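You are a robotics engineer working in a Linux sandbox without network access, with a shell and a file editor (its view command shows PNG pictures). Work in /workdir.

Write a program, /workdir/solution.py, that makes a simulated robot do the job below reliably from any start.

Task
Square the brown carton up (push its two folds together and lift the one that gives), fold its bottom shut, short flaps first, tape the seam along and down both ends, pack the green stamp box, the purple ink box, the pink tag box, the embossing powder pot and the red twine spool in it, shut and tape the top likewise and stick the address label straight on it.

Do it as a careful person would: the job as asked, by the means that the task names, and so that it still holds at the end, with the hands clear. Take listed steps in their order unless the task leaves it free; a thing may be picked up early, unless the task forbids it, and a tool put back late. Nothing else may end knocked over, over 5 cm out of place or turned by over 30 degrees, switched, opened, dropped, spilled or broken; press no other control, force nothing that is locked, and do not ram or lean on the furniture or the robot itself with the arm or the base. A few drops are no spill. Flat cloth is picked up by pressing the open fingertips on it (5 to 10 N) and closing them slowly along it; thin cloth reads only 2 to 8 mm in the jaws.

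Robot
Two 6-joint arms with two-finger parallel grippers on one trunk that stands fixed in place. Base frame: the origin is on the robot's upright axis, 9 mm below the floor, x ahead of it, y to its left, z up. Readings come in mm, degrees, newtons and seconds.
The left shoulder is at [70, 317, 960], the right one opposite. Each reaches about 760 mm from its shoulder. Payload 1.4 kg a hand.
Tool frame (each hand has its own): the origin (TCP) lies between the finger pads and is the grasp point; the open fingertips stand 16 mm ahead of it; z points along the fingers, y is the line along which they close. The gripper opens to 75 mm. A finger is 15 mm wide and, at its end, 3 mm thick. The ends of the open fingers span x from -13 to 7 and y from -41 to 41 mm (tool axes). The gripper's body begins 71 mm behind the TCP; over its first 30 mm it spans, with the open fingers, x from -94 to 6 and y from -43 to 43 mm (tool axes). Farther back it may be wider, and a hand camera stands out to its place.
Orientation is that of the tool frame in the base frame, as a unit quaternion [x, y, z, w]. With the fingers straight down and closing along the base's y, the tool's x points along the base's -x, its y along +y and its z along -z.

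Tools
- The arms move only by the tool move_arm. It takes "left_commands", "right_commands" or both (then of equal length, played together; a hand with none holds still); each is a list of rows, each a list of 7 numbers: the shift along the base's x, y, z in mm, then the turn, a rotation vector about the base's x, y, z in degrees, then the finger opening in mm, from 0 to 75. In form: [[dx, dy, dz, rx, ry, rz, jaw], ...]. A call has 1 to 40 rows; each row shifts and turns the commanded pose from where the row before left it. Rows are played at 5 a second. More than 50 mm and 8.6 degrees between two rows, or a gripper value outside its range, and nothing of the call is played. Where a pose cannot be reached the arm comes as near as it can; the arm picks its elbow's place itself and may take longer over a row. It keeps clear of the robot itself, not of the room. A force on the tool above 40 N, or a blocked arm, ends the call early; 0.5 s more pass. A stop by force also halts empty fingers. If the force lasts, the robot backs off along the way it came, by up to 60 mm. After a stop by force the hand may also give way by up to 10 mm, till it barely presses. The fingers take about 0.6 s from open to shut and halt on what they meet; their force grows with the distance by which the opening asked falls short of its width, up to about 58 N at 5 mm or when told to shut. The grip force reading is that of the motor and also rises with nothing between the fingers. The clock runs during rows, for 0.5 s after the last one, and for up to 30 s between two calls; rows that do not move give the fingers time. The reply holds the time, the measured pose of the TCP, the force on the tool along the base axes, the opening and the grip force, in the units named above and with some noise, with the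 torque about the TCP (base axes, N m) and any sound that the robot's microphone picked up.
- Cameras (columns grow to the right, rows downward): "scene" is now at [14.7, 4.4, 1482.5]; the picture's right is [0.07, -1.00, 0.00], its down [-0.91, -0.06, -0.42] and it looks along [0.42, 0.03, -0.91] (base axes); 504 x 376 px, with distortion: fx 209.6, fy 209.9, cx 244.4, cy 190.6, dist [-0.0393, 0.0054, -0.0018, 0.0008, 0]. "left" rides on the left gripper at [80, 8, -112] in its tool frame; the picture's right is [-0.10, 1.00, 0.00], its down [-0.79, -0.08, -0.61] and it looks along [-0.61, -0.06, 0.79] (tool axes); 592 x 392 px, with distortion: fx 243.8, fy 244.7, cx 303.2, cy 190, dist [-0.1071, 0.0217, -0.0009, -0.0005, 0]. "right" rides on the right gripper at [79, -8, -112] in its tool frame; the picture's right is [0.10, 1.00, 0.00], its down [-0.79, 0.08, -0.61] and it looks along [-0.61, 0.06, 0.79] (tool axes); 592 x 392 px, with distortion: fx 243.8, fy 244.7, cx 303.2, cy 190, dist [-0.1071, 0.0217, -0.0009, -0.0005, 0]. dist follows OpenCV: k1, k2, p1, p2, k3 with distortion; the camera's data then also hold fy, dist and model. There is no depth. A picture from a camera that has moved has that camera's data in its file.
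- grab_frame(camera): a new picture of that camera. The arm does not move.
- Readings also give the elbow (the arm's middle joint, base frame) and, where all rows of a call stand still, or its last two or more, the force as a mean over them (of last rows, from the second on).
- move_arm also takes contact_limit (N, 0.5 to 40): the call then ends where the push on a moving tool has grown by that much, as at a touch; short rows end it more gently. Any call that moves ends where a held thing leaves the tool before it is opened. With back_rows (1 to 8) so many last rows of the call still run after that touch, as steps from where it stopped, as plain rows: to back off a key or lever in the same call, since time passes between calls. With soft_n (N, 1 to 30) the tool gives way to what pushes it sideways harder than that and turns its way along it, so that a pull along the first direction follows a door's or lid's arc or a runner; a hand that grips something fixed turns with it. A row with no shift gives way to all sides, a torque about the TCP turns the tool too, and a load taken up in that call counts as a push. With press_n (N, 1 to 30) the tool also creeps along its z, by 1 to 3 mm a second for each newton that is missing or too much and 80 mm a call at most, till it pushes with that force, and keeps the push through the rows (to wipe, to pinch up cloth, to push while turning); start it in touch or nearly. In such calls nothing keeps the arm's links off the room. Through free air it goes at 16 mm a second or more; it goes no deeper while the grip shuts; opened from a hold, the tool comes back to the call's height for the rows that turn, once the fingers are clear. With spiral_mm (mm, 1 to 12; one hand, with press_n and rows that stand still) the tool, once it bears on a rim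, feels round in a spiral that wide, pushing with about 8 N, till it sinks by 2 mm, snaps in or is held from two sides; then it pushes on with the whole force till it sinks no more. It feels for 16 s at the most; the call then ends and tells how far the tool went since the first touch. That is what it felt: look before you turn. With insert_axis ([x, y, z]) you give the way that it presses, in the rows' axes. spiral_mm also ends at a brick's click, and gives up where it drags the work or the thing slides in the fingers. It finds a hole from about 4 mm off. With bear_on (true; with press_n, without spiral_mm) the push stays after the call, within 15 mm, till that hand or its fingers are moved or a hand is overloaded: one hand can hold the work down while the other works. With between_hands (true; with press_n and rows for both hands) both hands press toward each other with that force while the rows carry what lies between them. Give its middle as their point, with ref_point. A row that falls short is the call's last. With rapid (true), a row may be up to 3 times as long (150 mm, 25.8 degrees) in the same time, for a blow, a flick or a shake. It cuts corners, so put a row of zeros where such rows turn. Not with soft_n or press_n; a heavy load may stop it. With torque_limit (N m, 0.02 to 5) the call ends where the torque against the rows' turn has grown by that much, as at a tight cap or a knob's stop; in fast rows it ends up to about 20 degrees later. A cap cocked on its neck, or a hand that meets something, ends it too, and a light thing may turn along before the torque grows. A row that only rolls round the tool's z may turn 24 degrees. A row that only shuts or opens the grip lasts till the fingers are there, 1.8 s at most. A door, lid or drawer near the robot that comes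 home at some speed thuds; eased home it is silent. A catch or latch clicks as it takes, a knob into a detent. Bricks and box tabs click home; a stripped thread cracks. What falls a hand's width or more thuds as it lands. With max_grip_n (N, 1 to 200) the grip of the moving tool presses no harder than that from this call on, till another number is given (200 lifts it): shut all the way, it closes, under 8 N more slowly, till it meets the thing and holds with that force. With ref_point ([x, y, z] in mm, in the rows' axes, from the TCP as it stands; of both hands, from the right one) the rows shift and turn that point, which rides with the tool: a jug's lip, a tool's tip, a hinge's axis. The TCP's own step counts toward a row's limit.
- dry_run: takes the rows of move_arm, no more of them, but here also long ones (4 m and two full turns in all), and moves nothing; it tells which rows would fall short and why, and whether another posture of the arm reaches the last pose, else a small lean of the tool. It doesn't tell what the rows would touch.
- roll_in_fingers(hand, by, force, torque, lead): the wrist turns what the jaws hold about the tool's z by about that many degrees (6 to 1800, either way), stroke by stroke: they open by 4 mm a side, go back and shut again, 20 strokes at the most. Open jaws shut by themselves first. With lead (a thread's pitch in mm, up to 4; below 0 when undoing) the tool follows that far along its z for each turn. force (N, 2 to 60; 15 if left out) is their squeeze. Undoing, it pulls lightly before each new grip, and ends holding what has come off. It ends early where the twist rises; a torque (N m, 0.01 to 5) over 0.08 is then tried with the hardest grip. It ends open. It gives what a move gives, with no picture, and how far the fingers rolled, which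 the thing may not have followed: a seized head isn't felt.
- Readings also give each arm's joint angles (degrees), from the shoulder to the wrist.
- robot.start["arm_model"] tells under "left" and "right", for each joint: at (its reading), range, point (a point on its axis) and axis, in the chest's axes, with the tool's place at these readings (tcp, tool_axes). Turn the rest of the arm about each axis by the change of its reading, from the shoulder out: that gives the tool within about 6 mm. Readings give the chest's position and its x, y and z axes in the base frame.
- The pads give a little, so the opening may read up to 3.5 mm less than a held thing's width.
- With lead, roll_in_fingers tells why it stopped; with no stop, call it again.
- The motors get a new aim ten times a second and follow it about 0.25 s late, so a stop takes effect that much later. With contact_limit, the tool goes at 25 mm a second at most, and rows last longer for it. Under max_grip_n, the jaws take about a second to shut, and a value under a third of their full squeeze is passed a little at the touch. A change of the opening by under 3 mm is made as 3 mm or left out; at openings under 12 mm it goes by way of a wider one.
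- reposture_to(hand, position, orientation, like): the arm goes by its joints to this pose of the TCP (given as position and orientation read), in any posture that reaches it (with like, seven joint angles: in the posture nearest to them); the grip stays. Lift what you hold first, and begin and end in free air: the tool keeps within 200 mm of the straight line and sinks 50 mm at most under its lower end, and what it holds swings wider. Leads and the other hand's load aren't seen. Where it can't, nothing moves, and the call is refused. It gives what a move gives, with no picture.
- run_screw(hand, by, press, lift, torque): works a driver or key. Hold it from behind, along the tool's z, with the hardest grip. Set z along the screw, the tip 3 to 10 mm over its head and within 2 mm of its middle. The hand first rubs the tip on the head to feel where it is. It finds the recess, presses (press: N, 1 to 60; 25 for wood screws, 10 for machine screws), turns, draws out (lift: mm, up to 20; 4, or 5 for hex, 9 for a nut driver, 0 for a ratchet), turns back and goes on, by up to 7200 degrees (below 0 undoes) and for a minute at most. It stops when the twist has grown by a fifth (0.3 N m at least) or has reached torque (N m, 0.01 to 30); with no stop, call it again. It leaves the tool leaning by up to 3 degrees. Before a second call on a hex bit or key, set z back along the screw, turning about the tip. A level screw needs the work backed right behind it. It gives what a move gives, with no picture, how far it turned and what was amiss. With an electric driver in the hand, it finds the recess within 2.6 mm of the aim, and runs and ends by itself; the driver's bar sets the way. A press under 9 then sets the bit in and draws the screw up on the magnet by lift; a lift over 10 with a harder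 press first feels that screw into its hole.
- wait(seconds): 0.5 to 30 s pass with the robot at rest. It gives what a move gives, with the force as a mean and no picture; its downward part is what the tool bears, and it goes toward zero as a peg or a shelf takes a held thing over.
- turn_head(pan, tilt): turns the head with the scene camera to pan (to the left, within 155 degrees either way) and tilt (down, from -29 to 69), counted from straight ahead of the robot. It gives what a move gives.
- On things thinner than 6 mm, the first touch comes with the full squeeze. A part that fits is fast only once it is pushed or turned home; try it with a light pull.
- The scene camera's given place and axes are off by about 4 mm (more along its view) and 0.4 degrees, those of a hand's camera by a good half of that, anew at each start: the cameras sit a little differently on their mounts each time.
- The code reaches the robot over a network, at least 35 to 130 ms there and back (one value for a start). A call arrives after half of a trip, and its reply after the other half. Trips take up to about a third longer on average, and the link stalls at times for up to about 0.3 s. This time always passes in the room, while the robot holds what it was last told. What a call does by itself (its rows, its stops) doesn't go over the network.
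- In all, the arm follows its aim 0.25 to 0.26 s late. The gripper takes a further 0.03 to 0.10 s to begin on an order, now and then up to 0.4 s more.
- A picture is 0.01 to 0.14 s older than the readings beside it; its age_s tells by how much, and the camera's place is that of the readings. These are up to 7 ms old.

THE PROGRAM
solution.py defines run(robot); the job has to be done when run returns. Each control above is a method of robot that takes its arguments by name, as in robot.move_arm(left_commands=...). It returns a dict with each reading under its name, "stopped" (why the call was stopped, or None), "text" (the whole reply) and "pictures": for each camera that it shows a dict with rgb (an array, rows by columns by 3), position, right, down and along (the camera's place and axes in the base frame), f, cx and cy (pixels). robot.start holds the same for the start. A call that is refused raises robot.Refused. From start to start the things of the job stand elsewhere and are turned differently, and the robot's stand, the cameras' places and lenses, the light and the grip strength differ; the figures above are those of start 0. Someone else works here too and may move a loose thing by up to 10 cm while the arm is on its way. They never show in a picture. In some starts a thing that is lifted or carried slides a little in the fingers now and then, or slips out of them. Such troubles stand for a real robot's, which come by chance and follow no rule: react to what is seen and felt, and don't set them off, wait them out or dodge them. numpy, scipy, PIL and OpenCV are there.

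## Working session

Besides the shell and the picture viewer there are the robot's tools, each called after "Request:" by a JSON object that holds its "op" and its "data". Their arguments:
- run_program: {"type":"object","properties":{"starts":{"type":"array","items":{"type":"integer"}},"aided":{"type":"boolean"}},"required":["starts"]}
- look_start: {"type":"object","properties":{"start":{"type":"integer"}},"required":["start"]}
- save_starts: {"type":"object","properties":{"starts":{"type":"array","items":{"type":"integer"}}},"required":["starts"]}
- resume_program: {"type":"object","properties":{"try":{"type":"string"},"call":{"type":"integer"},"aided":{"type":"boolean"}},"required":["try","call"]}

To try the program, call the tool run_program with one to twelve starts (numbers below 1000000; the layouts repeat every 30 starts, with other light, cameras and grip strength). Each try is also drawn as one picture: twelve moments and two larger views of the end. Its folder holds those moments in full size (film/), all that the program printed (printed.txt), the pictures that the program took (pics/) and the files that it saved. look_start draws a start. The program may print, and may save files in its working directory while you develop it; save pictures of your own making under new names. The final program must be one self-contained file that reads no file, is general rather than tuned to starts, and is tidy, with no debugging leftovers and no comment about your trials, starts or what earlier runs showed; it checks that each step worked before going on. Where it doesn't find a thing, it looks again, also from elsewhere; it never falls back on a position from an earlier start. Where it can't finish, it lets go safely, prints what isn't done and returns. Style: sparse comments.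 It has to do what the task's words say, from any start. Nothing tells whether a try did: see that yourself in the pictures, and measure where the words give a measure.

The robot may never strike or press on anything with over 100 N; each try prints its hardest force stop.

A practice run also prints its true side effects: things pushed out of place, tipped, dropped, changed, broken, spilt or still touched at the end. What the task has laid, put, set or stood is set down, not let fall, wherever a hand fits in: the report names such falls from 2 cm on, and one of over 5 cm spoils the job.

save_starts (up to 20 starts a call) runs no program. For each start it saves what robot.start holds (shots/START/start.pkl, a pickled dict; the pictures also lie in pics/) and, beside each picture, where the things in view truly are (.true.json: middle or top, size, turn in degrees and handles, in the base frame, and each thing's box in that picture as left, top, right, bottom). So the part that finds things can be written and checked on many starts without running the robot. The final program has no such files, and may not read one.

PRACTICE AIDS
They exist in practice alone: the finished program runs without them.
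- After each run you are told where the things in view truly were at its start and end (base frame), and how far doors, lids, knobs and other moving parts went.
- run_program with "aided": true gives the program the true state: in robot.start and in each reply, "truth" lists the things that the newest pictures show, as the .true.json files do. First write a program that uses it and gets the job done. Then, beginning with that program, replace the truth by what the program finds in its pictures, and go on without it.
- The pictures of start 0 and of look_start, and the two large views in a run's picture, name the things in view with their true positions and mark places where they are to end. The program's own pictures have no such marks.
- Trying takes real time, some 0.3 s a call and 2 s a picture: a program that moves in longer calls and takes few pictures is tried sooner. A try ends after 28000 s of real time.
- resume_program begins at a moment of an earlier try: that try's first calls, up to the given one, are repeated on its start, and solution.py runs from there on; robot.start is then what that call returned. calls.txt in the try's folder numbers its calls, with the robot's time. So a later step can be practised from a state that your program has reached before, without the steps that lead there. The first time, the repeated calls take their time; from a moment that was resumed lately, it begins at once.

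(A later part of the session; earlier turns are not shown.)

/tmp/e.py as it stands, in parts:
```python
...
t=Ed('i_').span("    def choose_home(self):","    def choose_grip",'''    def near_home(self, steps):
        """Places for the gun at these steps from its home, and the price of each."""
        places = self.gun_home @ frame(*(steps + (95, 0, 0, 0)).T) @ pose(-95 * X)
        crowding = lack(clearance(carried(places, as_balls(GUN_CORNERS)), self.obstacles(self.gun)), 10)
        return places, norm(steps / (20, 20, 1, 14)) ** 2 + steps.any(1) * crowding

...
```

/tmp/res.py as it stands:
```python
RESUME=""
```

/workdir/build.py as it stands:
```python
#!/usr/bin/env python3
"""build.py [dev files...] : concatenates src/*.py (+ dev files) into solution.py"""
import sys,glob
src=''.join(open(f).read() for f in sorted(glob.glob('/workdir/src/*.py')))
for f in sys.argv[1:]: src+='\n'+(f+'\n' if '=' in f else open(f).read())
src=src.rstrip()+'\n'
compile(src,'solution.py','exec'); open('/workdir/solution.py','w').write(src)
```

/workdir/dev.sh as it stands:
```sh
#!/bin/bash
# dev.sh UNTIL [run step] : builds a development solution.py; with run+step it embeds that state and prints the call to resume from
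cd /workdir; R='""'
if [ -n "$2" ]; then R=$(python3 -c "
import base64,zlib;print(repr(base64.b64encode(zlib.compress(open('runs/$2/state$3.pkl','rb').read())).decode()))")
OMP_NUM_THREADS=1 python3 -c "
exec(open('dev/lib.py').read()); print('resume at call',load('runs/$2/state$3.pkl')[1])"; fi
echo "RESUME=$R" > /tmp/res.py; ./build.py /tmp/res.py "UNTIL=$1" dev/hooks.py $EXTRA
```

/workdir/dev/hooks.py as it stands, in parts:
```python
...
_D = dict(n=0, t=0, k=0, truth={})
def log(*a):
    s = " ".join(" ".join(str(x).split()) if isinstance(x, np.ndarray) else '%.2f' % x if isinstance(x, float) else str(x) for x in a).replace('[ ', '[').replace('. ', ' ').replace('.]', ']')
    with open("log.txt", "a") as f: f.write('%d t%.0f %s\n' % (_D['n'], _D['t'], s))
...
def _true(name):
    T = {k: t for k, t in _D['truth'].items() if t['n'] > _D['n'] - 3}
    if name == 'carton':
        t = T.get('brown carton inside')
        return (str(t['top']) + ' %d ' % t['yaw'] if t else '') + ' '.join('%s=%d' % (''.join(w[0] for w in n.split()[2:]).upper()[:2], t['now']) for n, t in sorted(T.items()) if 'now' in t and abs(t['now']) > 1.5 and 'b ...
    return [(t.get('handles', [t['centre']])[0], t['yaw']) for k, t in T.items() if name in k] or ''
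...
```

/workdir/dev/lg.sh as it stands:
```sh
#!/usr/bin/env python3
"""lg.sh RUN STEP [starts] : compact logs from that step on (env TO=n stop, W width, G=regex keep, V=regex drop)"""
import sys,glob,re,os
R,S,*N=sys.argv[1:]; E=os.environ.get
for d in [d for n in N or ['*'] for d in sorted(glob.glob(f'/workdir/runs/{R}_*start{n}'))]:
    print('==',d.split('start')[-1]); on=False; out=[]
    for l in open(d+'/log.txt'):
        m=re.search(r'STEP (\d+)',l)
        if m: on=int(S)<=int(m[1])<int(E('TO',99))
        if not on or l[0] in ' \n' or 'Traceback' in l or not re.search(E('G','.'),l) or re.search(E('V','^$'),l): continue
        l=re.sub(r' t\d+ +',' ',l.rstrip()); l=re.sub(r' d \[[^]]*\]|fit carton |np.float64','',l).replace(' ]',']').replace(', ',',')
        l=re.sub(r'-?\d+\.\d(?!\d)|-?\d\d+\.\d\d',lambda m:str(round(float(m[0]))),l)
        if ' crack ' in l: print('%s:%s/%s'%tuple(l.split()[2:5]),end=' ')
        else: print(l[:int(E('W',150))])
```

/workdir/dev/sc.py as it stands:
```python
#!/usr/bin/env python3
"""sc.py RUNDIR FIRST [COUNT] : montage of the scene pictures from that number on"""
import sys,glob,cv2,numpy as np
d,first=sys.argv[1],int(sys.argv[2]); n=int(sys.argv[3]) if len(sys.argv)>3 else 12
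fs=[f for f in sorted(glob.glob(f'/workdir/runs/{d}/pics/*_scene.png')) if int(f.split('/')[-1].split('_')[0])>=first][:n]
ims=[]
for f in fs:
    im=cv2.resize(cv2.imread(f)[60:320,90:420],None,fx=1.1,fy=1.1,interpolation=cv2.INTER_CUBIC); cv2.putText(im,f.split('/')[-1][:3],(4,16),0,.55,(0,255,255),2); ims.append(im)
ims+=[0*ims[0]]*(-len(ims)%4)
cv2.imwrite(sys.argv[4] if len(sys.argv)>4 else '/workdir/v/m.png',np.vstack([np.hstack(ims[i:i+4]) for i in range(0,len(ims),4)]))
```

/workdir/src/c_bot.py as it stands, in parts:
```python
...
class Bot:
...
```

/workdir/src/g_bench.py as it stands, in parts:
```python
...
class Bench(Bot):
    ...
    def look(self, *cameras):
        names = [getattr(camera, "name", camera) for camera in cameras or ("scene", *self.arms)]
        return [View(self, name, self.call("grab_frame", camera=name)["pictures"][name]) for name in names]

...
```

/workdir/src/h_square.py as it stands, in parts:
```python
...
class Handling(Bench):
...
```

View /workdir/v/a.png

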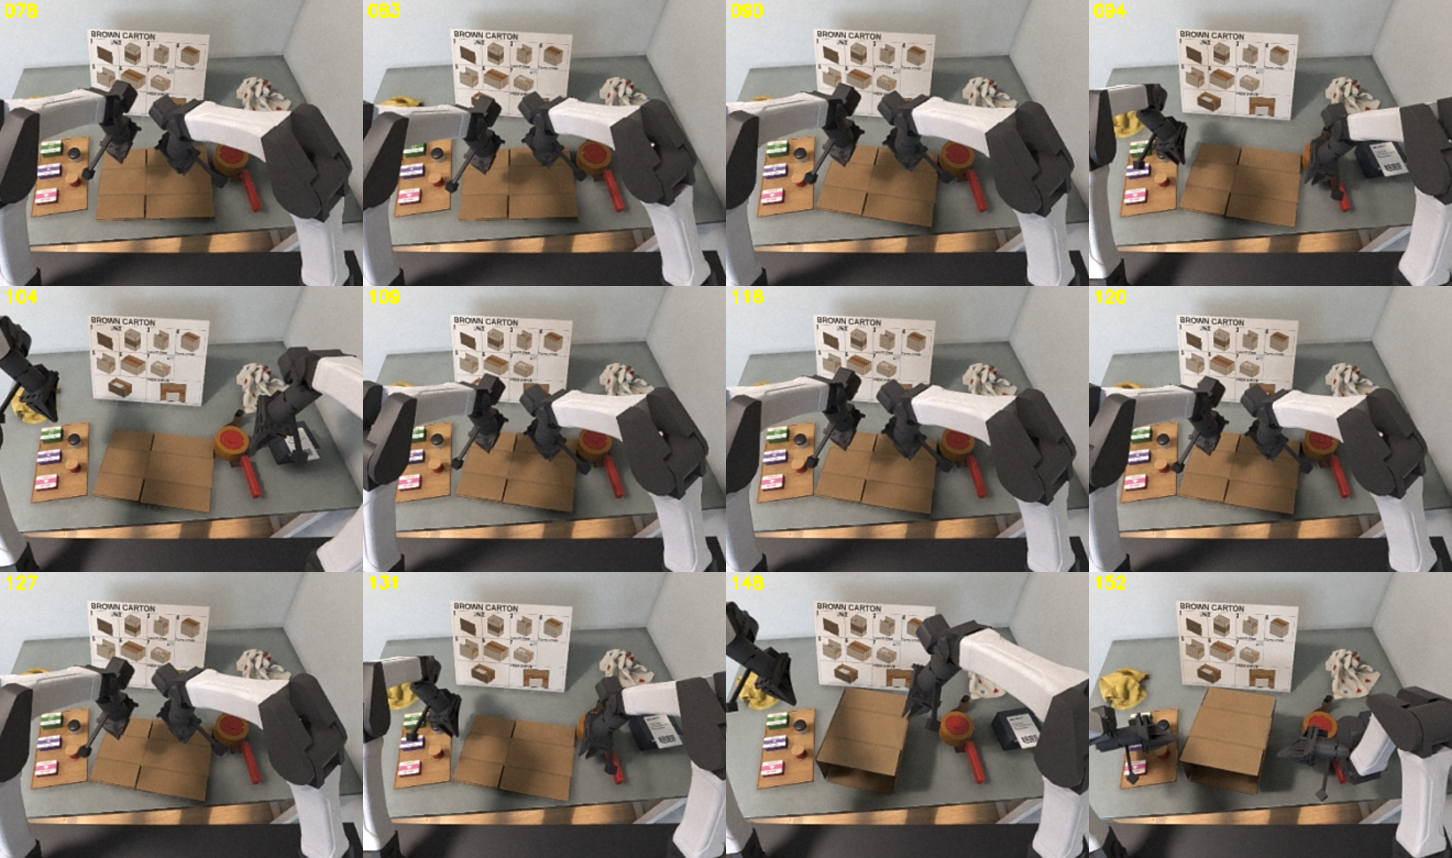

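View /workdir/v/b.png

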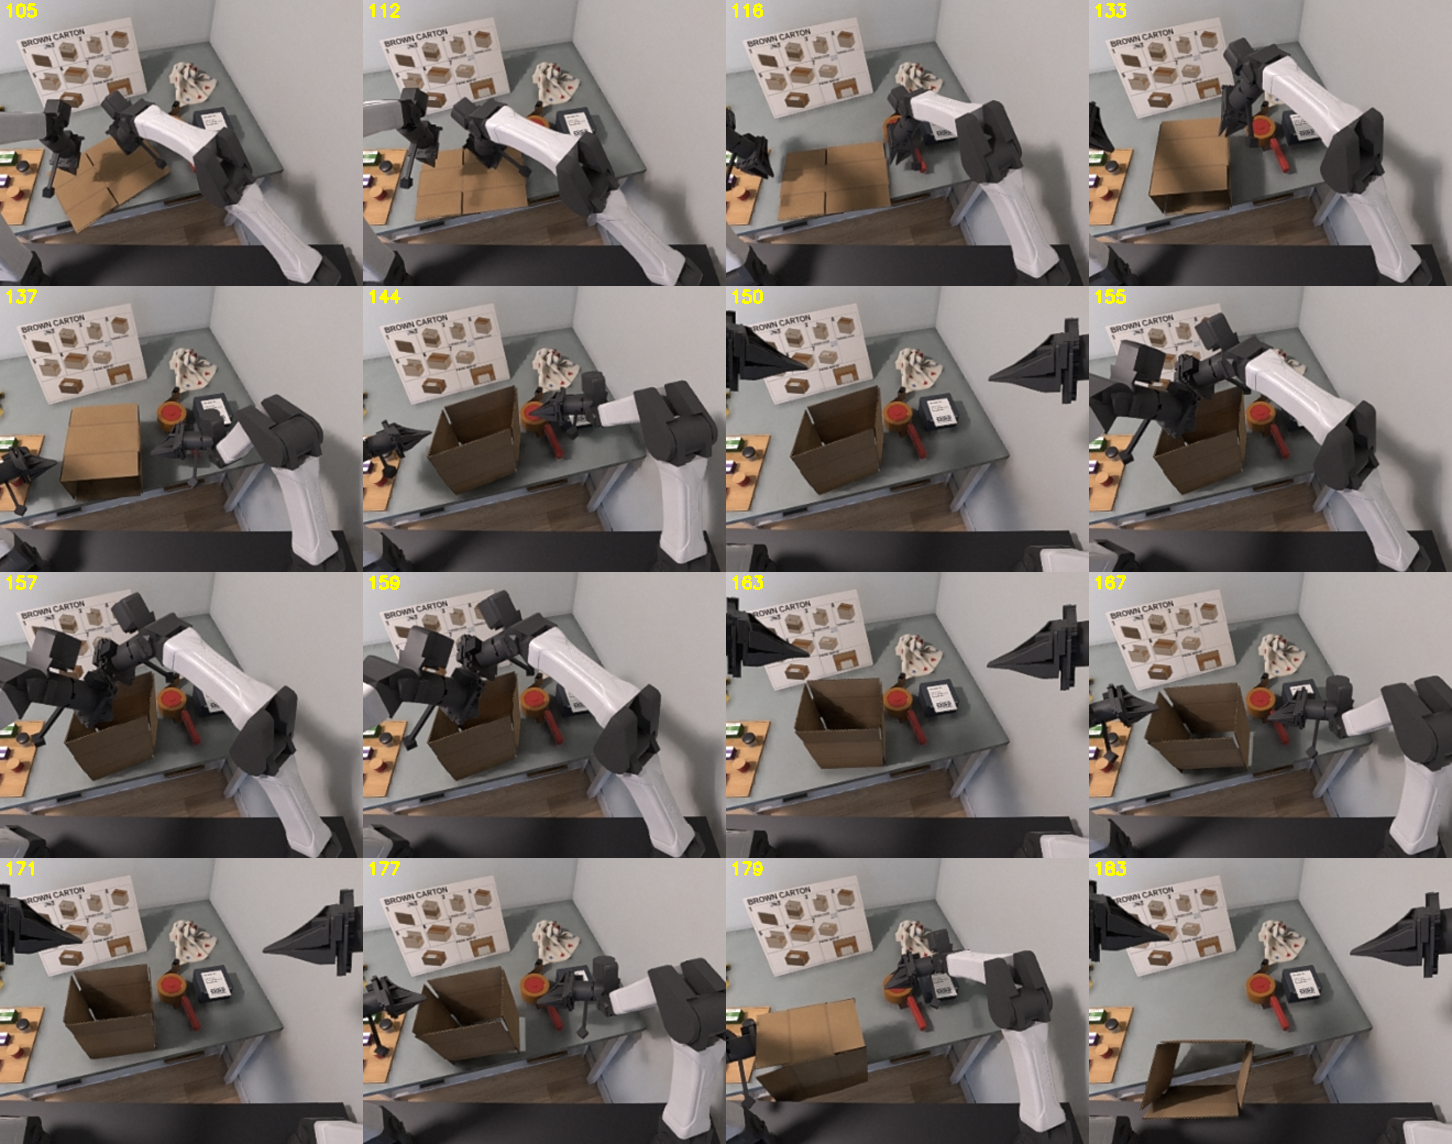

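View /workdir/v/m.png

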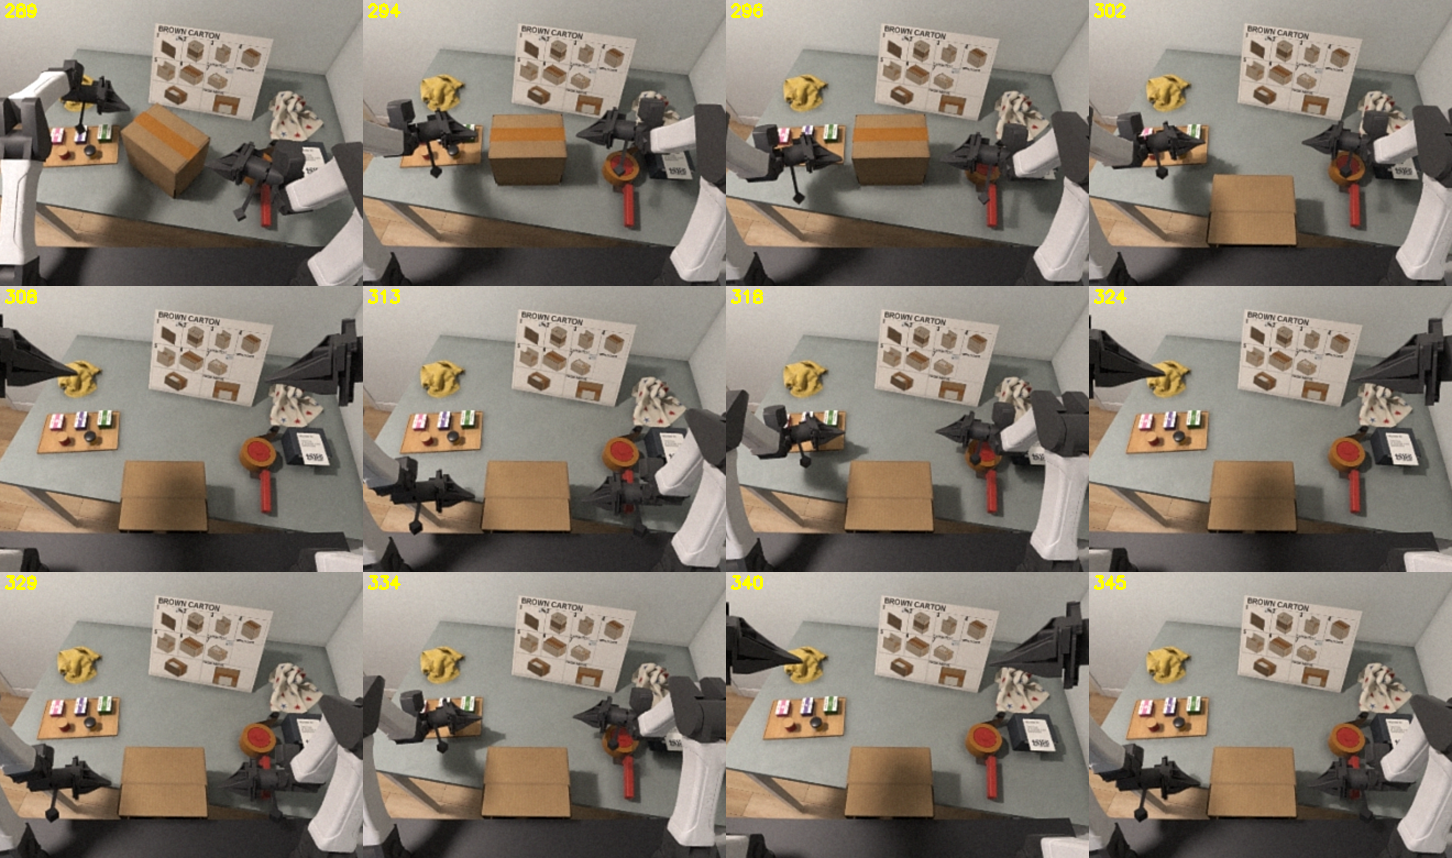

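```bash
cd /workdir && ./dev.sh 5
```

```text
(no output)
```

Request:
{"op": "run_program", "data": {"starts": [127,128,134], "aided": true}}

```text
start 127: the program ran to its end; ended at 606 s after 338 calls; force stops 0; side effects: none; picture: runs/078_start127/film.png
truly, at the start (base frame, mm): brown carton middle [467.0, 240.0, 737.0], turned 30.0 degrees; green stamp box middle [468.0, 586.0, 756.0], turned -88.0 degrees; brown carton inside top [489.0, 201.0, 813.0], turned 30.0 degrees; purple ink box middle [380.0, 582.0, 754.0], turned -88.0 degrees; pink tag box middle [290.0, 578.0, 752.0], turned -88.0 degrees; embossing powder pot middle [430.0, 502.0, 760.0], turned -88.0 degrees; red twine spool middle [335.0, 498.0, 761.0], turned -88.0 degrees; address label middle [579.0, -161.0, 810.0], turned -79.0 degrees; order goods board middle [378.0, 546.0, 740.0], turned -88.0 degrees; brown carton left bottom flap middle [483.0, 151.0, 743.0], turned to 0.0 degrees (shut 90.0, open 0.0); brown carton left wall middle [440.0, 225.0, 743.0], turned to 2.0 degrees (shut 90.0, open 0.0); brown carton front bottom flap middle [511.0, 163.0, 737.0], turned to 0.0 degrees (shut 90.0, open 0.0); red tape gun middle [560.0, -16.0, 764.0], turned 17.0 degrees; brown carton left top flap middle [398.0, 298.0, 743.0], turned to 0.0 degrees (shut 90.0, open 0.0); brown carton front top flap middle [422.0, 317.0, 737.0], turned to 0.0 degrees (shut 90.0, open 0.0); label feeder middle [604.0, -156.0, 772.0], turned -79.0 degrees
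truly, at the end (base frame, mm): brown carton middle [362.0, 136.0, 787.0], turned 102.0 degrees; green stamp box middle [468.0, 586.0, 756.0], turned -88.0 degrees; pink tag box middle [290.0, 578.0, 752.0], turned -88.0 degrees; red twine spool middle [335.0, 498.0, 761.0], turned -88.0 degrees; address label middle [579.0, -161.0, 810.0], turned -79.0 degrees; brown carton left top flap middle [460.0, 49.0, 872.0], turned to 0.3 degrees (shut 90.0, open 0.0); brown carton right top flap middle [414.0, 257.0, 872.0], turned to -0.0 degrees (shut 90.0, open 0.0); brown carton right wall middle [414.0, 257.0, 787.0], turned to 89.8 degrees (shut 90.0, open 0.0); brown carton left wall middle [460.0, 49.0, 787.0], turned to 89.8 degrees (shut 90.0, open 0.0); brown carton right bottom flap middle [422.0, 220.0, 741.0], turned to 89.7 degrees (shut 90.0, open 0.0); brown carton left bottom flap middle [452.0, 86.0, 741.0], turned to 89.7 degrees (shut 90.0, open 0.0); red tape gun middle [561.0, -13.0, 764.0], turned 17.0 degrees; brown carton back top flap middle [512.0, 170.0, 876.0], turned to 0.3 degrees (shut 90.0, open 0.0); brown carton front top flap middle [363.0, 136.0, 876.0], turned to 0.7 degrees (shut 90.0, open 0.0); brown carton back wall middle [512.0, 170.0, 787.0], turned to 90.2 degrees (shut 90.0, open 0.0); brown carton back bottom flap middle [475.0, 161.0, 737.0], turned to 90.0 degrees (shut 90.0, open 0.0)
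truly, parts that move: brown carton left bottom flap turns from 90 (shut) to 0 (open) degrees: 0 at the start, 0 to 98.9 on the way, 89.7 at the end; brown carton left wall turns from 90 (shut) to 0 (open) degrees: 2 at the start, 2 to 110.8 on the way, 89.8 at the end; brown carton front bottom flap turns from 90 (shut) to 0 (open) degrees: 0 at the start, -0.3 to 90.3 on the way, 90 at the end; brown carton left top flap turns from 90 (shut) to 0 (open) degrees: 0 at the start, 0 to 0.4 on the way, 0.3 at the end; brown carton front top flap turns from 90 (shut) to 0 (open) degrees: 0 at the start, 0 to 6.2 on the way, 0.7 at the end; brown carton back wall turns from 90 (shut) to 0 (open) degrees: 178 at the start, 45 to 178 on the way, 90.2 at the end; brown carton back top flap turns from 90 (shut) to 0 (open) degrees: 0 at the start, -0.2 to 0.8 on the way, 0.3 at the end; brown carton back bottom flap turns from 90 (shut) to 0 (open) degrees: 0 at the start, -0.9 to 90.5 on the way, 90 at the end
reached 6 338 605.5

start 128: the program ran to its end; ended at 647 s after 354 calls; force stops 0; side effects: none; picture: runs/078_start128/film.png
truly, at the start (base frame, mm): brown carton middle [405.0, -13.0, 742.0], turned -36.0 degrees; green stamp box middle [569.0, 233.0, 762.0], turned -179.0 degrees; brown carton inside top [379.0, -49.0, 819.0], turned -36.0 degrees; purple ink box middle [568.0, 321.0, 760.0], turned -179.0 degrees; pink tag box middle [566.0, 411.0, 758.0], turned -179.0 degrees; embossing powder pot middle [486.0, 274.0, 766.0], turned -179.0 degrees; red twine spool middle [485.0, 369.0, 767.0], turned -179.0 degrees; address label middle [428.0, -459.0, 816.0], turned -93.0 degrees; label feeder middle [453.0, -461.0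, 778.0], turned -93.0 degrees; red tape gun middle [403.0, -268.0, 770.0], turned -21.0 degrees; brown carton back bottom flap middle [474.0, -173.0, 751.0], turned to 0.0 degrees (shut 90.0, open 0.0); napkin middle [694.0, -484.0, 768.0], its own corners [[723.0, -408.0, 743.0], [783.0, -548.0, 748.0], [643.0, -579.0, 741.0], [572.0, -418.0, 741.0]], 31% lying open; order goods board middle [532.0, 325.0, 746.0], turned -179.0 degrees; brown carton front bottom flap middle [353.0, -84.0, 742.0], turned to 0.0 degrees (shut 90.0, open 0.0)
truly, at the end (base frame, mm): brown carton middle [295.0, 6.0, 742.0], turned 88.0 degrees; green stamp box middle [585.0, 237.0, 762.0], turned -175.0 degrees; purple ink box middle [578.0, 324.0, 760.0], turned -175.0 degrees; pink tag box middle [571.0, 414.0, 758.0], turned -175.0 degrees; embossing powder pot middle [500.0, 272.0, 766.0], turned -175.0 degrees; red twine spool middle [492.0, 366.0, 767.0], turned -175.0 degrees; address label middle [428.0, -459.0, 816.0], turned -93.0 degrees; brown carton back wall middle [295.0, 6.0, 896.0], turned to 90.2 degrees (shut 90.0, open 0.0); brown carton back top flap middle [206.0, 9.0, 896.0], turned to 0.5 degrees (shut 90.0, open 0.0); brown carton back bottom flap middle [346.0, 4.0, 858.0], turned to 90.2 degrees (shut 90.0, open 0.0); brown carton right wall middle [298.0, 113.0, 819.0], turned to 89.8 degrees (shut 90.0, open 0.0); brown carton left wall middle [292.0, -101.0, 819.0], turned to 89.8 degrees (shut 90.0, open 0.0); brown carton right top flap middle [214.0, 115.0, 819.0], turned to 0.3 degrees (shut 90.0, open 0.0)
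truly, parts that move: brown carton back bottom flap turns from 90 (shut) to 0 (open) degrees: 0 at the start, -1.5 to 90.5 on the way, 90.2 at the end; brown carton front bottom flap turns from 90 (shut) to 0 (open) degrees: 0 at the start, -1.4 to 90.3 on the way, 90.1 at the end; brown carton left bottom flap turns from 90 (shut) to 0 (open) degrees: 0 at the start, 0 to 97.4 on the way, 89.9 at the end; brown carton left top flap turns from 90 (shut) to 0 (open) degrees: 0 at the start, 0 to 0 on the way, 0 at the end; brown carton left wall turns from 90 (shut) to 0 (open) degrees: 2 at the start, 2 to 135 on the way, 89.8 at the end; brown carton front top flap turns from 90 (shut) to 0 (open) degrees: 0 at the start, 0 to 4.9 on the way, 0.5 at the end; brown carton back wall turns from 90 (shut) to 0 (open) degrees: 178 at the start, 45 to 178 on the way, 90.2 at the end; brown carton back top flap turns from 90 (shut) to 0 (open) degrees: 0 at the start, -1.1 to 1 on the way, 0.5 at the end
FAILED 5 354 Failed('the carton does not tip onto its bottom')

start 134: the program ran to its end; ended at 560 s after 303 calls; force stops 0; side effects: none; picture: runs/078_start134/film.png
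truly, at the start (base frame, mm): brown carton middle [430.0, 125.0, 740.0], turned -66.0 degrees; green stamp box middle [523.0, 412.0, 759.0], turned -81.0 degrees; brown carton inside top [389.0, 107.0, 817.0], turned -66.0 degrees; purple ink box middle [436.0, 398.0, 757.0], turned -81.0 degrees; pink tag box middle [347.0, 384.0, 755.0], turned -81.0 degrees; embossing powder pot middle [494.0, 324.0, 763.0], turned -81.0 degrees; red twine spool middle [400.0, 309.0, 764.0], turned -81.0 degrees; address label middle [448.0, -401.0, 813.0], turned -80.0 degrees; brown carton back bottom flap middle [409.0, -48.0, 749.0], turned to 0.0 degrees (shut 90.0, open 0.0); brown carton front bottom flap middle [349.0, 90.0, 740.0], turned to 0.0 degrees (shut 90.0, open 0.0); brown carton left bottom flap middle [340.0, 119.0, 746.0], turned to 0.0 degrees (shut 90.0, open 0.0); brown carton back wall middle [490.0, -12.0, 749.0], turned to 178.0 degrees (shut 90.0, open 0.0); brown carton left wall middle [418.0, 153.0, 746.0], turned to 2.0 degrees (shut 90.0, open 0.0); red tape gun middle [446.0, -212.0, 767.0], turned 9.0 degrees; brown carton left top flap middle [496.0, 187.0, 746.0], turned to 0.0 degrees (shut 90.0, open 0.0); brown carton back top flap middle [572.0, 24.0, 749.0], turned to 0.0 degrees (shut 90.0, open 0.0)
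truly, at the end (base frame, mm): brown carton middle [375.0, 6.0, 791.0], turned 95.0 degrees; green stamp box middle [523.0, 412.0, 759.0], turned -81.0 degrees; pink tag box middle [347.0, 384.0, 755.0], turned -81.0 degrees; embossing powder pot middle [494.0, 324.0, 763.0], turned -81.0 degrees; red twine spool middle [400.0, 309.0, 764.0], turned -81.0 degrees; address label middle [448.0, -401.0, 813.0], turned -80.0 degrees; brown carton left top flap middle [461.0, -94.0, 876.0], turned to 0.0 degrees (shut 90.0, open 0.0); brown carton right top flap middle [443.0, 119.0, 876.0], turned to 1.1 degrees (shut 90.0, open 0.0); brown carton left wall middle [461.0, -94.0, 791.0], turned to 89.7 degrees (shut 90.0, open 0.0); brown carton right wall middle [443.0, 119.0, 791.0], turned to 89.7 degrees (shut 90.0, open 0.0); red tape gun middle [487.0, -202.0, 767.0], turned 5.0 degrees; brown carton left bottom flap middle [457.0, -56.0, 744.0], turned to 89.8 degrees (shut 90.0, open 0.0); brown carton right bottom flap middle [446.0, 81.0, 744.0], turned to 89.8 degrees (shut 90.0, open 0.0); brown carton front top flap middle [376.0, 6.0, 879.0], turned to 0.7 degrees (shut 90.0, open 0.0); brown carton back top flap middle [528.0, 19.0, 879.0], turned to 0.6 degrees (shut 90.0, open 0.0); brown carton back wall middle [528.0, 19.0, 791.0], turned to 90.3 degrees (shut 90.0, open 0.0)
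truly, parts that move: brown carton back bottom flap turns from 90 (shut) to 0 (open) degrees: 0 at the start, -4.9 to 90.5 on the way, 90.1 at the end; brown carton front bottom flap turns from 90 (shut) to 0 (open) degrees: 0 at the start, -4 to 90.3 on the way, 90.1 at the end; brown carton left bottom flap turns from 90 (shut) to 0 (open) degrees: 0 at the start, 0 to 98.7 on the way, 89.8 at the end; brown carton back wall turns from 90 (shut) to 0 (open) degrees: 178 at the start, 45 to 178 on the way, 90.3 at the end; brown carton left wall turns from 90 (shut) to 0 (open) degrees: 2 at the start, 2 to 105.2 on the way, 89.7 at the end; brown carton left top flap turns from 90 (shut) to 0 (open) degrees: 0 at the start, 0 to 0 on the way, 0 at the end; brown carton back top flap turns from 90 (shut) to 0 (open) degrees: 0 at the start, -0.8 to 1.2 on the way, 0.6 at the end; brown carton front top flap turns from 90 (shut) to 0 (open) degrees: 0 at the start, 0 to 4.3 on the way, 0.7 at the end
reached 6 303 559.8
```

```bash
cd /workdir && TO=4 W=190 dev/lg.sh 078 1 127 134 | grep -v "^[6-9][0-9] fit\|^10[0-9] fit" | cut -c1-190; W=260 dev/lg.sh 078 5 128 | head -24; dev/sc.py 077_start134 148 8 v/a.png
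```

```text
== 127
59 STEP 1 square the carton up
63 ok 0.74 [528 278 733 30] [489,201,813] 30 LW=2
69 ok 0.69 [502 255 733 5] [435,201,814] 5 LW=2
73 ok 0.74 [502 254 733 4] [435,201,814] 5 LW=2
79 ok 0.63 [443 225 734 -19] [361,204,814] -19 LW=2
83 ok 0.68 [443 224 735 -19] [361,204,814] -19 LW=2
89 ok 0.63 [427 219 734 -51] [348,248,813] -51 LW=2
93 ok 0.67 [427 219 734 -51] [348,248,813] -51 LW=2
99 ok 0.66 [401 216 735 -82] [349,282,813] -82 LW=2
103 ok 0.74 [400 218 735 -82] [349,282,813] -82 LW=2
107 touch -0.56 -0.18 9.82 3.40 15
108 squeezed 19 11 3.10 15
109 bend 36 [-1 185 1] [-1 -158 87] 20
110 bend 90 [1 51 2] [-2 -154 148] 122
112 bend 149 [1 182 216] [7 -44 107] 124
117 ok 0.78 [408 213 736 -85 3 0 -0 1 2] [364,210,813] -84 LW=87
117 STEP 2 stand it bottom up
119 ok 0.77 [408 214 734 -84 2 -2 -0 1 1] LW=87
123 clamp [1 112 4] [0 -108 0]
127 ok 0.81 [436 157 733 103 -3 1 0 -2 -0] [436,159,906] -76 LW=86
127 STEP 3 fold its bottom shut
129 ok 0.76 [437 157 735 104 -4 2 -1 -2 1] [436,159,906] -76 LW=86
130 short [-6 74 43] [-3 -78 42] 152
135 ok 0.79 [434 155 733 104 -3 70 0 67 -2] [434,157,906] -76 LB=71 LW=87 RB=69
139 ok 0.76 [434 155 733 104 -3 70 0 68 -2] [434,157,906] -76 LB=71 LW=87 RB=69
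143 holder [-30 0 -10]
145 long [5 -105 8]
150 ok 0.80 [434 155 733 104 -3 83 0 86 44] [435,157,906] -76 BB=45 LB=84 LW=87 RB=88
152 long [-15 -105 10]
156 ok 0.79 [431 154 734 103 -1 88 45 85 42] [432,153,906] -77 BB=42 FB=45 LB=87 RB=86
== 134
59 STEP 1 square the carton up
63 ok 0.65 [453 62 738 -66] [389,107,817] -66 LW=2
69 ok 0.66 [396 58 739 -87] [356,125,817] -88 LW=2
73 ok 0.67 [396 57 739 -87] [356,125,817] -88 LW=2
79 ok 0.67 [396 60 740 -100] [373,137,817] -100 LW=2
83 ok 0.67 [396 61 740 -100] [373,137,817] -100 LW=2
87 touch -0.79 1.30 8.86 3.20 16
88 squeezed 24 9.14 3.20 15
89 bend 36 [-3 185 1] [1 -154 92] 22
90 bend 90 [-1 79 2] [1 -137 148] 112
92 bend 149 [0 208 217] [6 -16 105] 122
97 ok 0.70 [405 98 740 -99 4 0 0 2 2] [367,106,817] -100 LW=85
97 STEP 2 stand it bottom up
99 ok 0.62 [405 99 738 -99 4 1 0 1 0] LW=85
103 clamp [-6 107 5] [1 -110 0]
107 ok 0.49 [439 26 738 96 -13 3 1 -2 2] [446,39,909] -84 LW=71
107 NO 0.24 [490 21 738 -99 4 1 0 1 0] [446,39,909] -84 LW=71
114 ok 0.69 [438 19 739 96 -19 0 0 0 0] [446,39,909] -84 LW=71
114 NO 0.33 [490 21 738 -99 4 1 0 1 0] [446,39,909] -84 LW=71
114 STEP 3 fold its bottom shut
116 ok 0.75 [438 21 739 97 -18 1 -1 0 0] [446,39,909] -84 LW=71
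117 short [-6 80 47] [2 -82 47] 162
122 ok 0.72 [433 16 738 92 -3 70 0 74 -4] [440,15,909] -88 LB=72 LW=87 RB=76
126 ok 0.77 [435 16 737 92 -3 71 1 76 -4] [440,15,909] -88 LB=72 LW=87 RB=76
130 holder [-29 1 -9]
132 long [5 -106 7]
137 ok 0.75 [436 16 737 92 -3 83 -1 86 44] [441,14,909] -89 BB=45 LB=84 LW=87 RB=88
139 long [-15 -106 9]
143 ok 0.79 [431 16 738 91 -1 87 46 80 41] [436,12,909] -89 BB=41 FB=45 LB=87 RB=86
== 128
259 STEP 5 turn it over
261 ok 0.75 [453 20 740 -149 1 89 84 89 78] [461,20,912] 30 BB=90 FB=90
264 clamp [6 78 1] [-3 -83 -1]
266 ok 0.72 [454 14 740 -130 1 89 84 89 78] [462,14,912] 49 BB=90 FB=90
268 ok 0.72 [455 14 740 -130 0 89 85 89 78] [462,14,912] 49 BB=90 FB=90
271 clamp [-1 108 0] [-4 -110 1]
273 ok 0.77 [451 14 742 -91 1 89 84 89 77] [461,13,912] 90 BB=90 FB=90
275 ok 0.76 [451 14 742 -90 0 89 83 89 77] [461,13,912] 90 BB=90 FB=90
279 clamp [-6 101 0] [-9 -102 0]
283 NO 0.10 [455 15 740 91 0 0 0 0 0] BB=90 FB=90
283 NO 0.08 [496 16 740 -90 0 89 83 89 77] BB=90 FB=90
290 ok 0.65 [289 7 742 88 0 0 0 -1 1] BB=90
290 NO 0.14 [496 16 740 -90 0 89 83 89 77] BB=90
292 ok 0.52 [289 8 740 88 0 0 0 -2 2] BB=90
293 !! {'left hand out of reach,approached as far as the arm can': "row 4 (row 4: the arm would meet the robot's body; short by 3 mm and 4 degrees)",'right hand out of reach,approached as far as the arm can': "row 4 (row 4: the arm would meet the robot's body;
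294 !! {'left hand out of reach,approached as far as the arm can': "row 1 (row 1: the arm would meet the robot's body; short by 5 mm and 4 degrees)",'right hand out of reach,approached as far as the arm can': "row 1 (row 1: the arm would meet the robot's body;
295 !! {'left hand out of reach,approached as far as the arm can': "row 1 (row 1: the arm would meet the robot's body; short by 5 mm and 3 degrees)",'right hand out of reach,approached as far as the arm can': "row 1 (row 1: the arm would meet the robot's body;
295 clamp [-187 132 -62] [-203 -138 -67]
299 NO 0.08 [455 15 740 91 0 0 0 0 0] BB=90 FB=90
299 NO 0.07 [495 16 740 88 0 0 0 -2 2] BB=90 FB=90
306 NO 0.38 [455 15 740 91 0 0 0 0 0] BB=90
306 ok 0.66 [290 7 741 88 0 0 0 -2 3] BB=90
306 TROUBLE the carton does not tip onto its bottom
```

View /workdir/v/a.png

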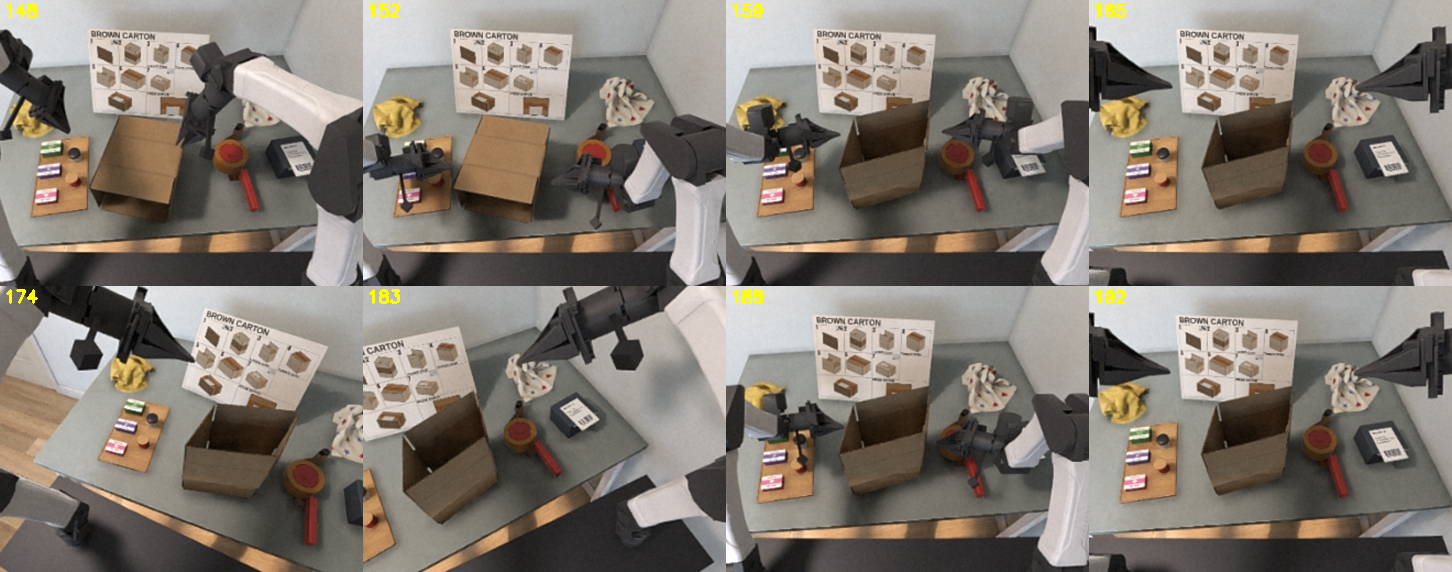

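```bash
cd /workdir && cat > dev/x5.py <<'EOF'
_call = Bot.call
def call(self, name, **kw):
    rows = kw.get('left_commands')
    if name == 'move_arm' and rows and 'right_commands' in kw and getattr(self, 'film', 0) and len(rows) > 9:
        for i in range(0, len(rows), 4):
            r = _call(self, name, **dict(kw, left_commands=rows[i:i + 4], right_commands=kw['right_commands'][i:i + 4]))
            self.look('scene'); t = _D['truth']
            log('   film', self.left.tip, self.right.tip, _true('carton'), *[(k[13:15], t[k]['centre']) for k in ('brown carton', 'brown carton back wall', 'brown carton left wall', 'brown carton right wall') if k in t and t[k]['n'] == _D['n']])
        return r
    return _call(self, name, **kw)
Bot.call = call
_roll = Handling.roll
def roll(self, *a, **kw):
    _ap = self.approach
    def ap(*b, **k): _ap(*b, **k); self.film = 1
    self.approach = ap
    self.recognise = lambda *g: 1 / 0
    return _roll(self, *a, **kw)
Handling.roll = roll
EOF
EXTRA=dev/x5.py ./dev.sh 2 078_start134 2
```

```text
resume at call 97
```

Request:
{"op": "resume_program", "data": {"try": "078_start134", "call": 97, "aided": true}}

```text
start 134: the program ran to its end; ended at 181 s after 26 calls; force stops 0; side effects: none; picture: runs/079_start134/film.png
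truly, at the start (base frame, mm): brown carton middle [430.0, 125.0, 740.0], turned -66.0 degrees; green stamp box middle [523.0, 412.0, 759.0], turned -81.0 degrees; brown carton inside top [389.0, 107.0, 817.0], turned -66.0 degrees; purple ink box middle [436.0, 398.0, 757.0], turned -81.0 degrees; pink tag box middle [347.0, 384.0, 755.0], turned -81.0 degrees; embossing powder pot middle [494.0, 324.0, 763.0], turned -81.0 degrees; red twine spool middle [400.0, 309.0, 764.0], turned -81.0 degrees; address label middle [448.0, -401.0, 813.0], turned -80.0 degrees; brown carton back bottom flap middle [409.0, -48.0, 749.0], turned to 0.0 degrees (shut 90.0, open 0.0); brown carton front bottom flap middle [349.0, 90.0, 740.0], turned to 0.0 degrees (shut 90.0, open 0.0); brown carton left bottom flap middle [340.0, 119.0, 746.0], turned to 0.0 degrees (shut 90.0, open 0.0); brown carton back wall middle [490.0, -12.0, 749.0], turned to 178.0 degrees (shut 90.0, open 0.0); brown carton left wall middle [418.0, 153.0, 746.0], turned to 2.0 degrees (shut 90.0, open 0.0); red tape gun middle [446.0, -212.0, 767.0], turned 9.0 degrees; brown carton left top flap middle [496.0, 187.0, 746.0], turned to 0.0 degrees (shut 90.0, open 0.0); brown carton back top flap middle [572.0, 24.0, 749.0], turned to 0.0 degrees (shut 90.0, open 0.0)
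truly, at the end (base frame, mm): brown carton middle [370.0, 28.0, 865.0], turned -85.0 degrees; green stamp box middle [523.0, 412.0, 759.0], turned -81.0 degrees; brown carton inside top [447.0, 34.0, 909.0], turned -85.0 degrees; purple ink box middle [436.0, 398.0, 757.0], turned -81.0 degrees; pink tag box middle [347.0, 384.0, 755.0], turned -81.0 degrees; embossing powder pot middle [494.0, 324.0, 763.0], turned -81.0 degrees; red twine spool middle [400.0, 309.0, 764.0], turned -81.0 degrees; address label middle [448.0, -401.0, 813.0], turned -80.0 degrees; brown carton right bottom flap middle [454.0, -92.0, 950.0], turned to -0.0 degrees (shut 90.0, open 0.0); brown carton left bottom flap middle [438.0, 121.0, 950.0], turned to 0.0 degrees (shut 90.0, open 0.0); brown carton right wall middle [455.0, -92.0, 865.0], turned to 75.0 degrees (shut 90.0, open 0.0); brown carton left wall middle [438.0, 121.0, 865.0], turned to 75.0 degrees (shut 90.0, open 0.0); brown carton back bottom flap middle [522.0, 1.0, 954.0], turned to 0.0 degrees (shut 90.0, open 0.0); brown carton right top flap middle [454.0, -92.0, 780.0], turned to -0.0 degrees (shut 90.0, open 0.0); brown carton left top flap middle [438.0, 121.0, 780.0], turned to -0.0 degrees (shut 90.0, open 0.0); brown carton front bottom flap middle [370.0, 28.0, 954.0], turned to 0.0 degrees (shut 90.0, open 0.0)
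truly, parts that move: brown carton back bottom flap turns from 90 (shut) to 0 (open) degrees: 0 at the start, 0 to 0 on the way, 0 at the end; brown carton front bottom flap turns from 90 (shut) to 0 (open) degrees: 0 at the start, 0 to 0 on the way, 0 at the end; brown carton left bottom flap turns from 90 (shut) to 0 (open) degrees: 0 at the start, 0 to 0 on the way, 0 at the end; brown carton back wall turns from 90 (shut) to 0 (open) degrees: 178 at the start, 45 to 178 on the way, 105 at the end; brown carton left wall turns from 90 (shut) to 0 (open) degrees: 2 at the start, 2 to 135 on the way, 75 at the end; brown carton left top flap turns from 90 (shut) to 0 (open) degrees: 0 at the start, 0 to 0 on the way, -0 at the end; brown carton back top flap turns from 90 (shut) to 0 (open) degrees: 0 at the start, 0 to 0 on the way, 0 at the end; brown carton front top flap turns from 90 (shut) to 0 (open) degrees: 0 at the start, 0 to 0 on the way, 0 at the end
FAILED 2 123 ZeroDivisionError('division by zero')
```

```bash
cd /workdir && W=200 dev/lg.sh 079 2; dev/sc.py 079_start134 1 12 v/a.png; EXTRA=dev/x5.py ./dev.sh 5 078_start128 5
```

```text
== 134
97 STEP 2 stand it bottom up
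99 ok 0.58 [405 99 739 -100 4 -1 0 1 1] [367,106,817] -100 LW=85
103 film [370 194 842] [345 -17 842] [354,93,837] -98 LW=85 ('',[388,89,756]) ('ba',[406,75,908]) ('le',[411,188,832]) ('ri',[383,-24,832])
105 film [354 176 868] [338 -38 867] [341,74,863] -95 LW=85 ('',[361,72,777]) ('ba',[404,55,923]) ('le',[393,170,850]) ('ri',[373,-43,850])
107 film [342 159 890] [334 -57 889] [333,55,886] -94 LW=85 ('',[338,54,797]) ('ba',[406,38,934]) ('le',[380,152,865]) ('ri',[365,-61,866])
109 film [338 147 904] [334 -71 902] [332,41,901] -93 LW=84 ('',[324,41,813]) ('ba',[411,24,938]) ('le',[373,139,875]) ('ri',[362,-74,876])
111 film [335 138 914] [335 -81 911] [330,31,912] -92 LW=84 ('',[311,31,825]) ('ba',[414,15,938]) ('le',[367,130,882]) ('ri',[359,-84,882])
113 film [332 129 923] [338 -90 919] [330,22,922] -90 LW=84 ('',[298,21,840]) ('ba',[418,8,935]) ('le',[358,121,886]) ('ri',[357,-92,888])
115 film [346 126 926] [354 -94 925] [345,19,928] -89 LW=84 ('',[298,16,853]) ('ba',[434,6,925]) ('le',[365,118,886]) ('ri',[368,-96,892])
117 film [366 126 928] [374 -93 927] [366,19,932] -89 LW=84 ('',[305,16,868]) ('ba',[452,6,911]) ('le',[377,118,886]) ('ri',[380,-96,893])
119 film [393 127 929] [402 -92 926] [393,20,933] -89 LW=84 ('',[329,17,872]) ('ba',[478,7,907]) ('le',[401,119,887]) ('ri',[406,-95,892])
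121 film [413 127 924] [422 -91 920] [410,23,926] -87 LW=82 ('',[347,18,864]) ('ba',[495,8,902]) ('le',[415,119,880]) ('ri',[427,-94,886])
122 clamp [-4 107 6] [2 -111 -1]
ZeroDivisionError: division by zero
resume at call 259
```

View /workdir/v/a.png

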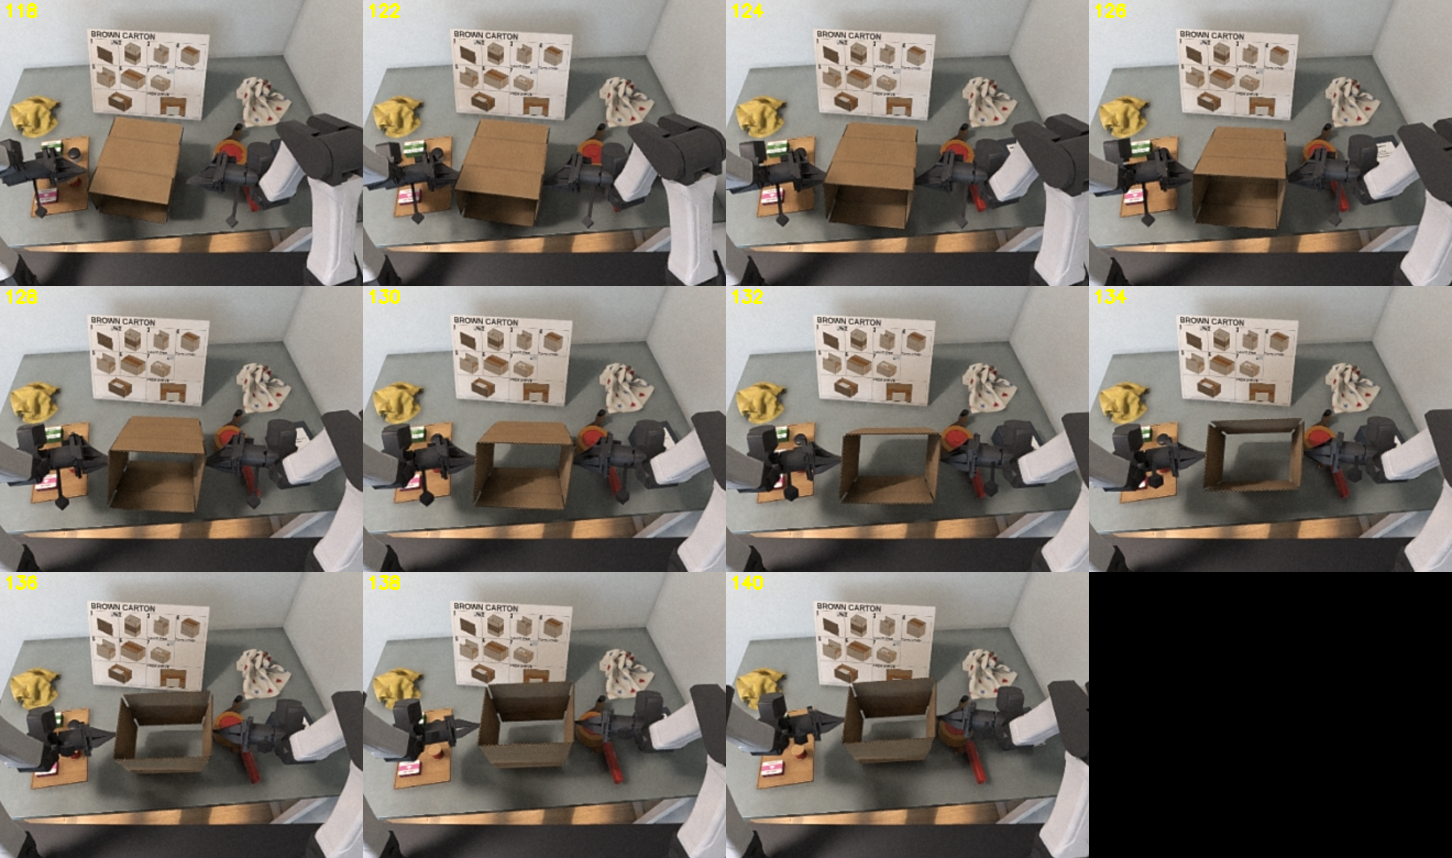

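Request:
{"op": "resume_program", "data": {"try": "078_start128", "call": 259, "aided": true}}

```text
start 128: the program ran to its end; ended at 533 s after 40 calls; force stops 0; side effects: none; picture: runs/080_start128/film.png
truly, at the start (base frame, mm): brown carton middle [405.0, -13.0, 742.0], turned -36.0 degrees; green stamp box middle [569.0, 233.0, 762.0], turned -179.0 degrees; brown carton inside top [379.0, -49.0, 819.0], turned -36.0 degrees; purple ink box middle [568.0, 321.0, 760.0], turned -179.0 degrees; pink tag box middle [566.0, 411.0, 758.0], turned -179.0 degrees; embossing powder pot middle [486.0, 274.0, 766.0], turned -179.0 degrees; red twine spool middle [485.0, 369.0, 767.0], turned -179.0 degrees; address label middle [428.0, -459.0, 816.0], turned -93.0 degrees; label feeder middle [453.0, -461.0, 778.0], turned -93.0 degrees; red tape gun middle [403.0, -268.0, 770.0], turned -21.0 degrees; brown carton back bottom flap middle [474.0, -173.0, 751.0], turned to 0.0 degrees (shut 90.0, open 0.0); napkin middle [694.0, -484.0, 768.0], its own corners [[723.0, -408.0, 743.0], [783.0, -548.0, 748.0], [643.0, -579.0, 741.0], [572.0, -418.0, 741.0]], 31% lying open; order goods board middle [532.0, 325.0, 746.0], turned -179.0 degrees; brown carton front bottom flap middle [353.0, -84.0, 742.0], turned to 0.0 degrees (shut 90.0, open 0.0)
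truly, at the end (base frame, mm): brown carton middle [455.0, 13.0, 742.0], turned 90.0 degrees; green stamp box middle [585.0, 237.0, 762.0], turned -175.0 degrees; brown carton inside top [499.0, 13.0, 819.0], turned 90.0 degrees; purple ink box middle [578.0, 324.0, 760.0], turned -175.0 degrees; pink tag box middle [571.0, 414.0, 758.0], turned -175.0 degrees; embossing powder pot middle [500.0, 272.0, 766.0], turned -175.0 degrees; red twine spool middle [492.0, 366.0, 767.0], turned -175.0 degrees; address label middle [428.0, -459.0, 816.0], turned -93.0 degrees; brown carton left wall middle [455.0, -94.0, 819.0], turned to 89.8 degrees (shut 90.0, open 0.0); brown carton right wall middle [454.0, 120.0, 819.0], turned to 89.8 degrees (shut 90.0, open 0.0); brown carton left top flap middle [370.0, -95.0, 819.0], turned to -0.0 degrees (shut 90.0, open 0.0); brown carton right top flap middle [369.0, 119.0, 819.0], turned to 0.0 degrees (shut 90.0, open 0.0); brown carton left bottom flap middle [502.0, -56.0, 819.0], turned to 89.8 degrees (shut 90.0, open 0.0); brown carton right bottom flap middle [501.0, 82.0, 819.0], turned to 89.8 degrees (shut 90.0, open 0.0); brown carton back wall middle [455.0, 13.0, 896.0], turned to 90.2 degrees (shut 90.0, open 0.0); brown carton back top flap middle [366.0, 12.0, 896.0], turned to 0.6 degrees (shut 90.0, open 0.0)
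truly, parts that move: brown carton back bottom flap turns from 90 (shut) to 0 (open) degrees: 0 at the start, -1.5 to 90.5 on the way, 90.1 at the end; brown carton front bottom flap turns from 90 (shut) to 0 (open) degrees: 0 at the start, -1.4 to 90.3 on the way, 90.1 at the end; brown carton left bottom flap turns from 90 (shut) to 0 (open) degrees: 0 at the start, 0 to 97.4 on the way, 89.8 at the end; brown carton left top flap turns from 90 (shut) to 0 (open) degrees: 0 at the start, 0 to 0 on the way, -0 at the end; brown carton left wall turns from 90 (shut) to 0 (open) degrees: 2 at the start, 2 to 135 on the way, 89.8 at the end; brown carton front top flap turns from 90 (shut) to 0 (open) degrees: 0 at the start, 0 to 6.5 on the way, 0.6 at the end; brown carton back wall turns from 90 (shut) to 0 (open) degrees: 178 at the start, 45 to 178 on the way, 90.2 at the end; brown carton back top flap turns from 90 (shut) to 0 (open) degrees: 0 at the start, -1.1 to 1.8 on the way, 0.6 at the end
FAILED 5 299 ZeroDivisionError('division by zero')
```

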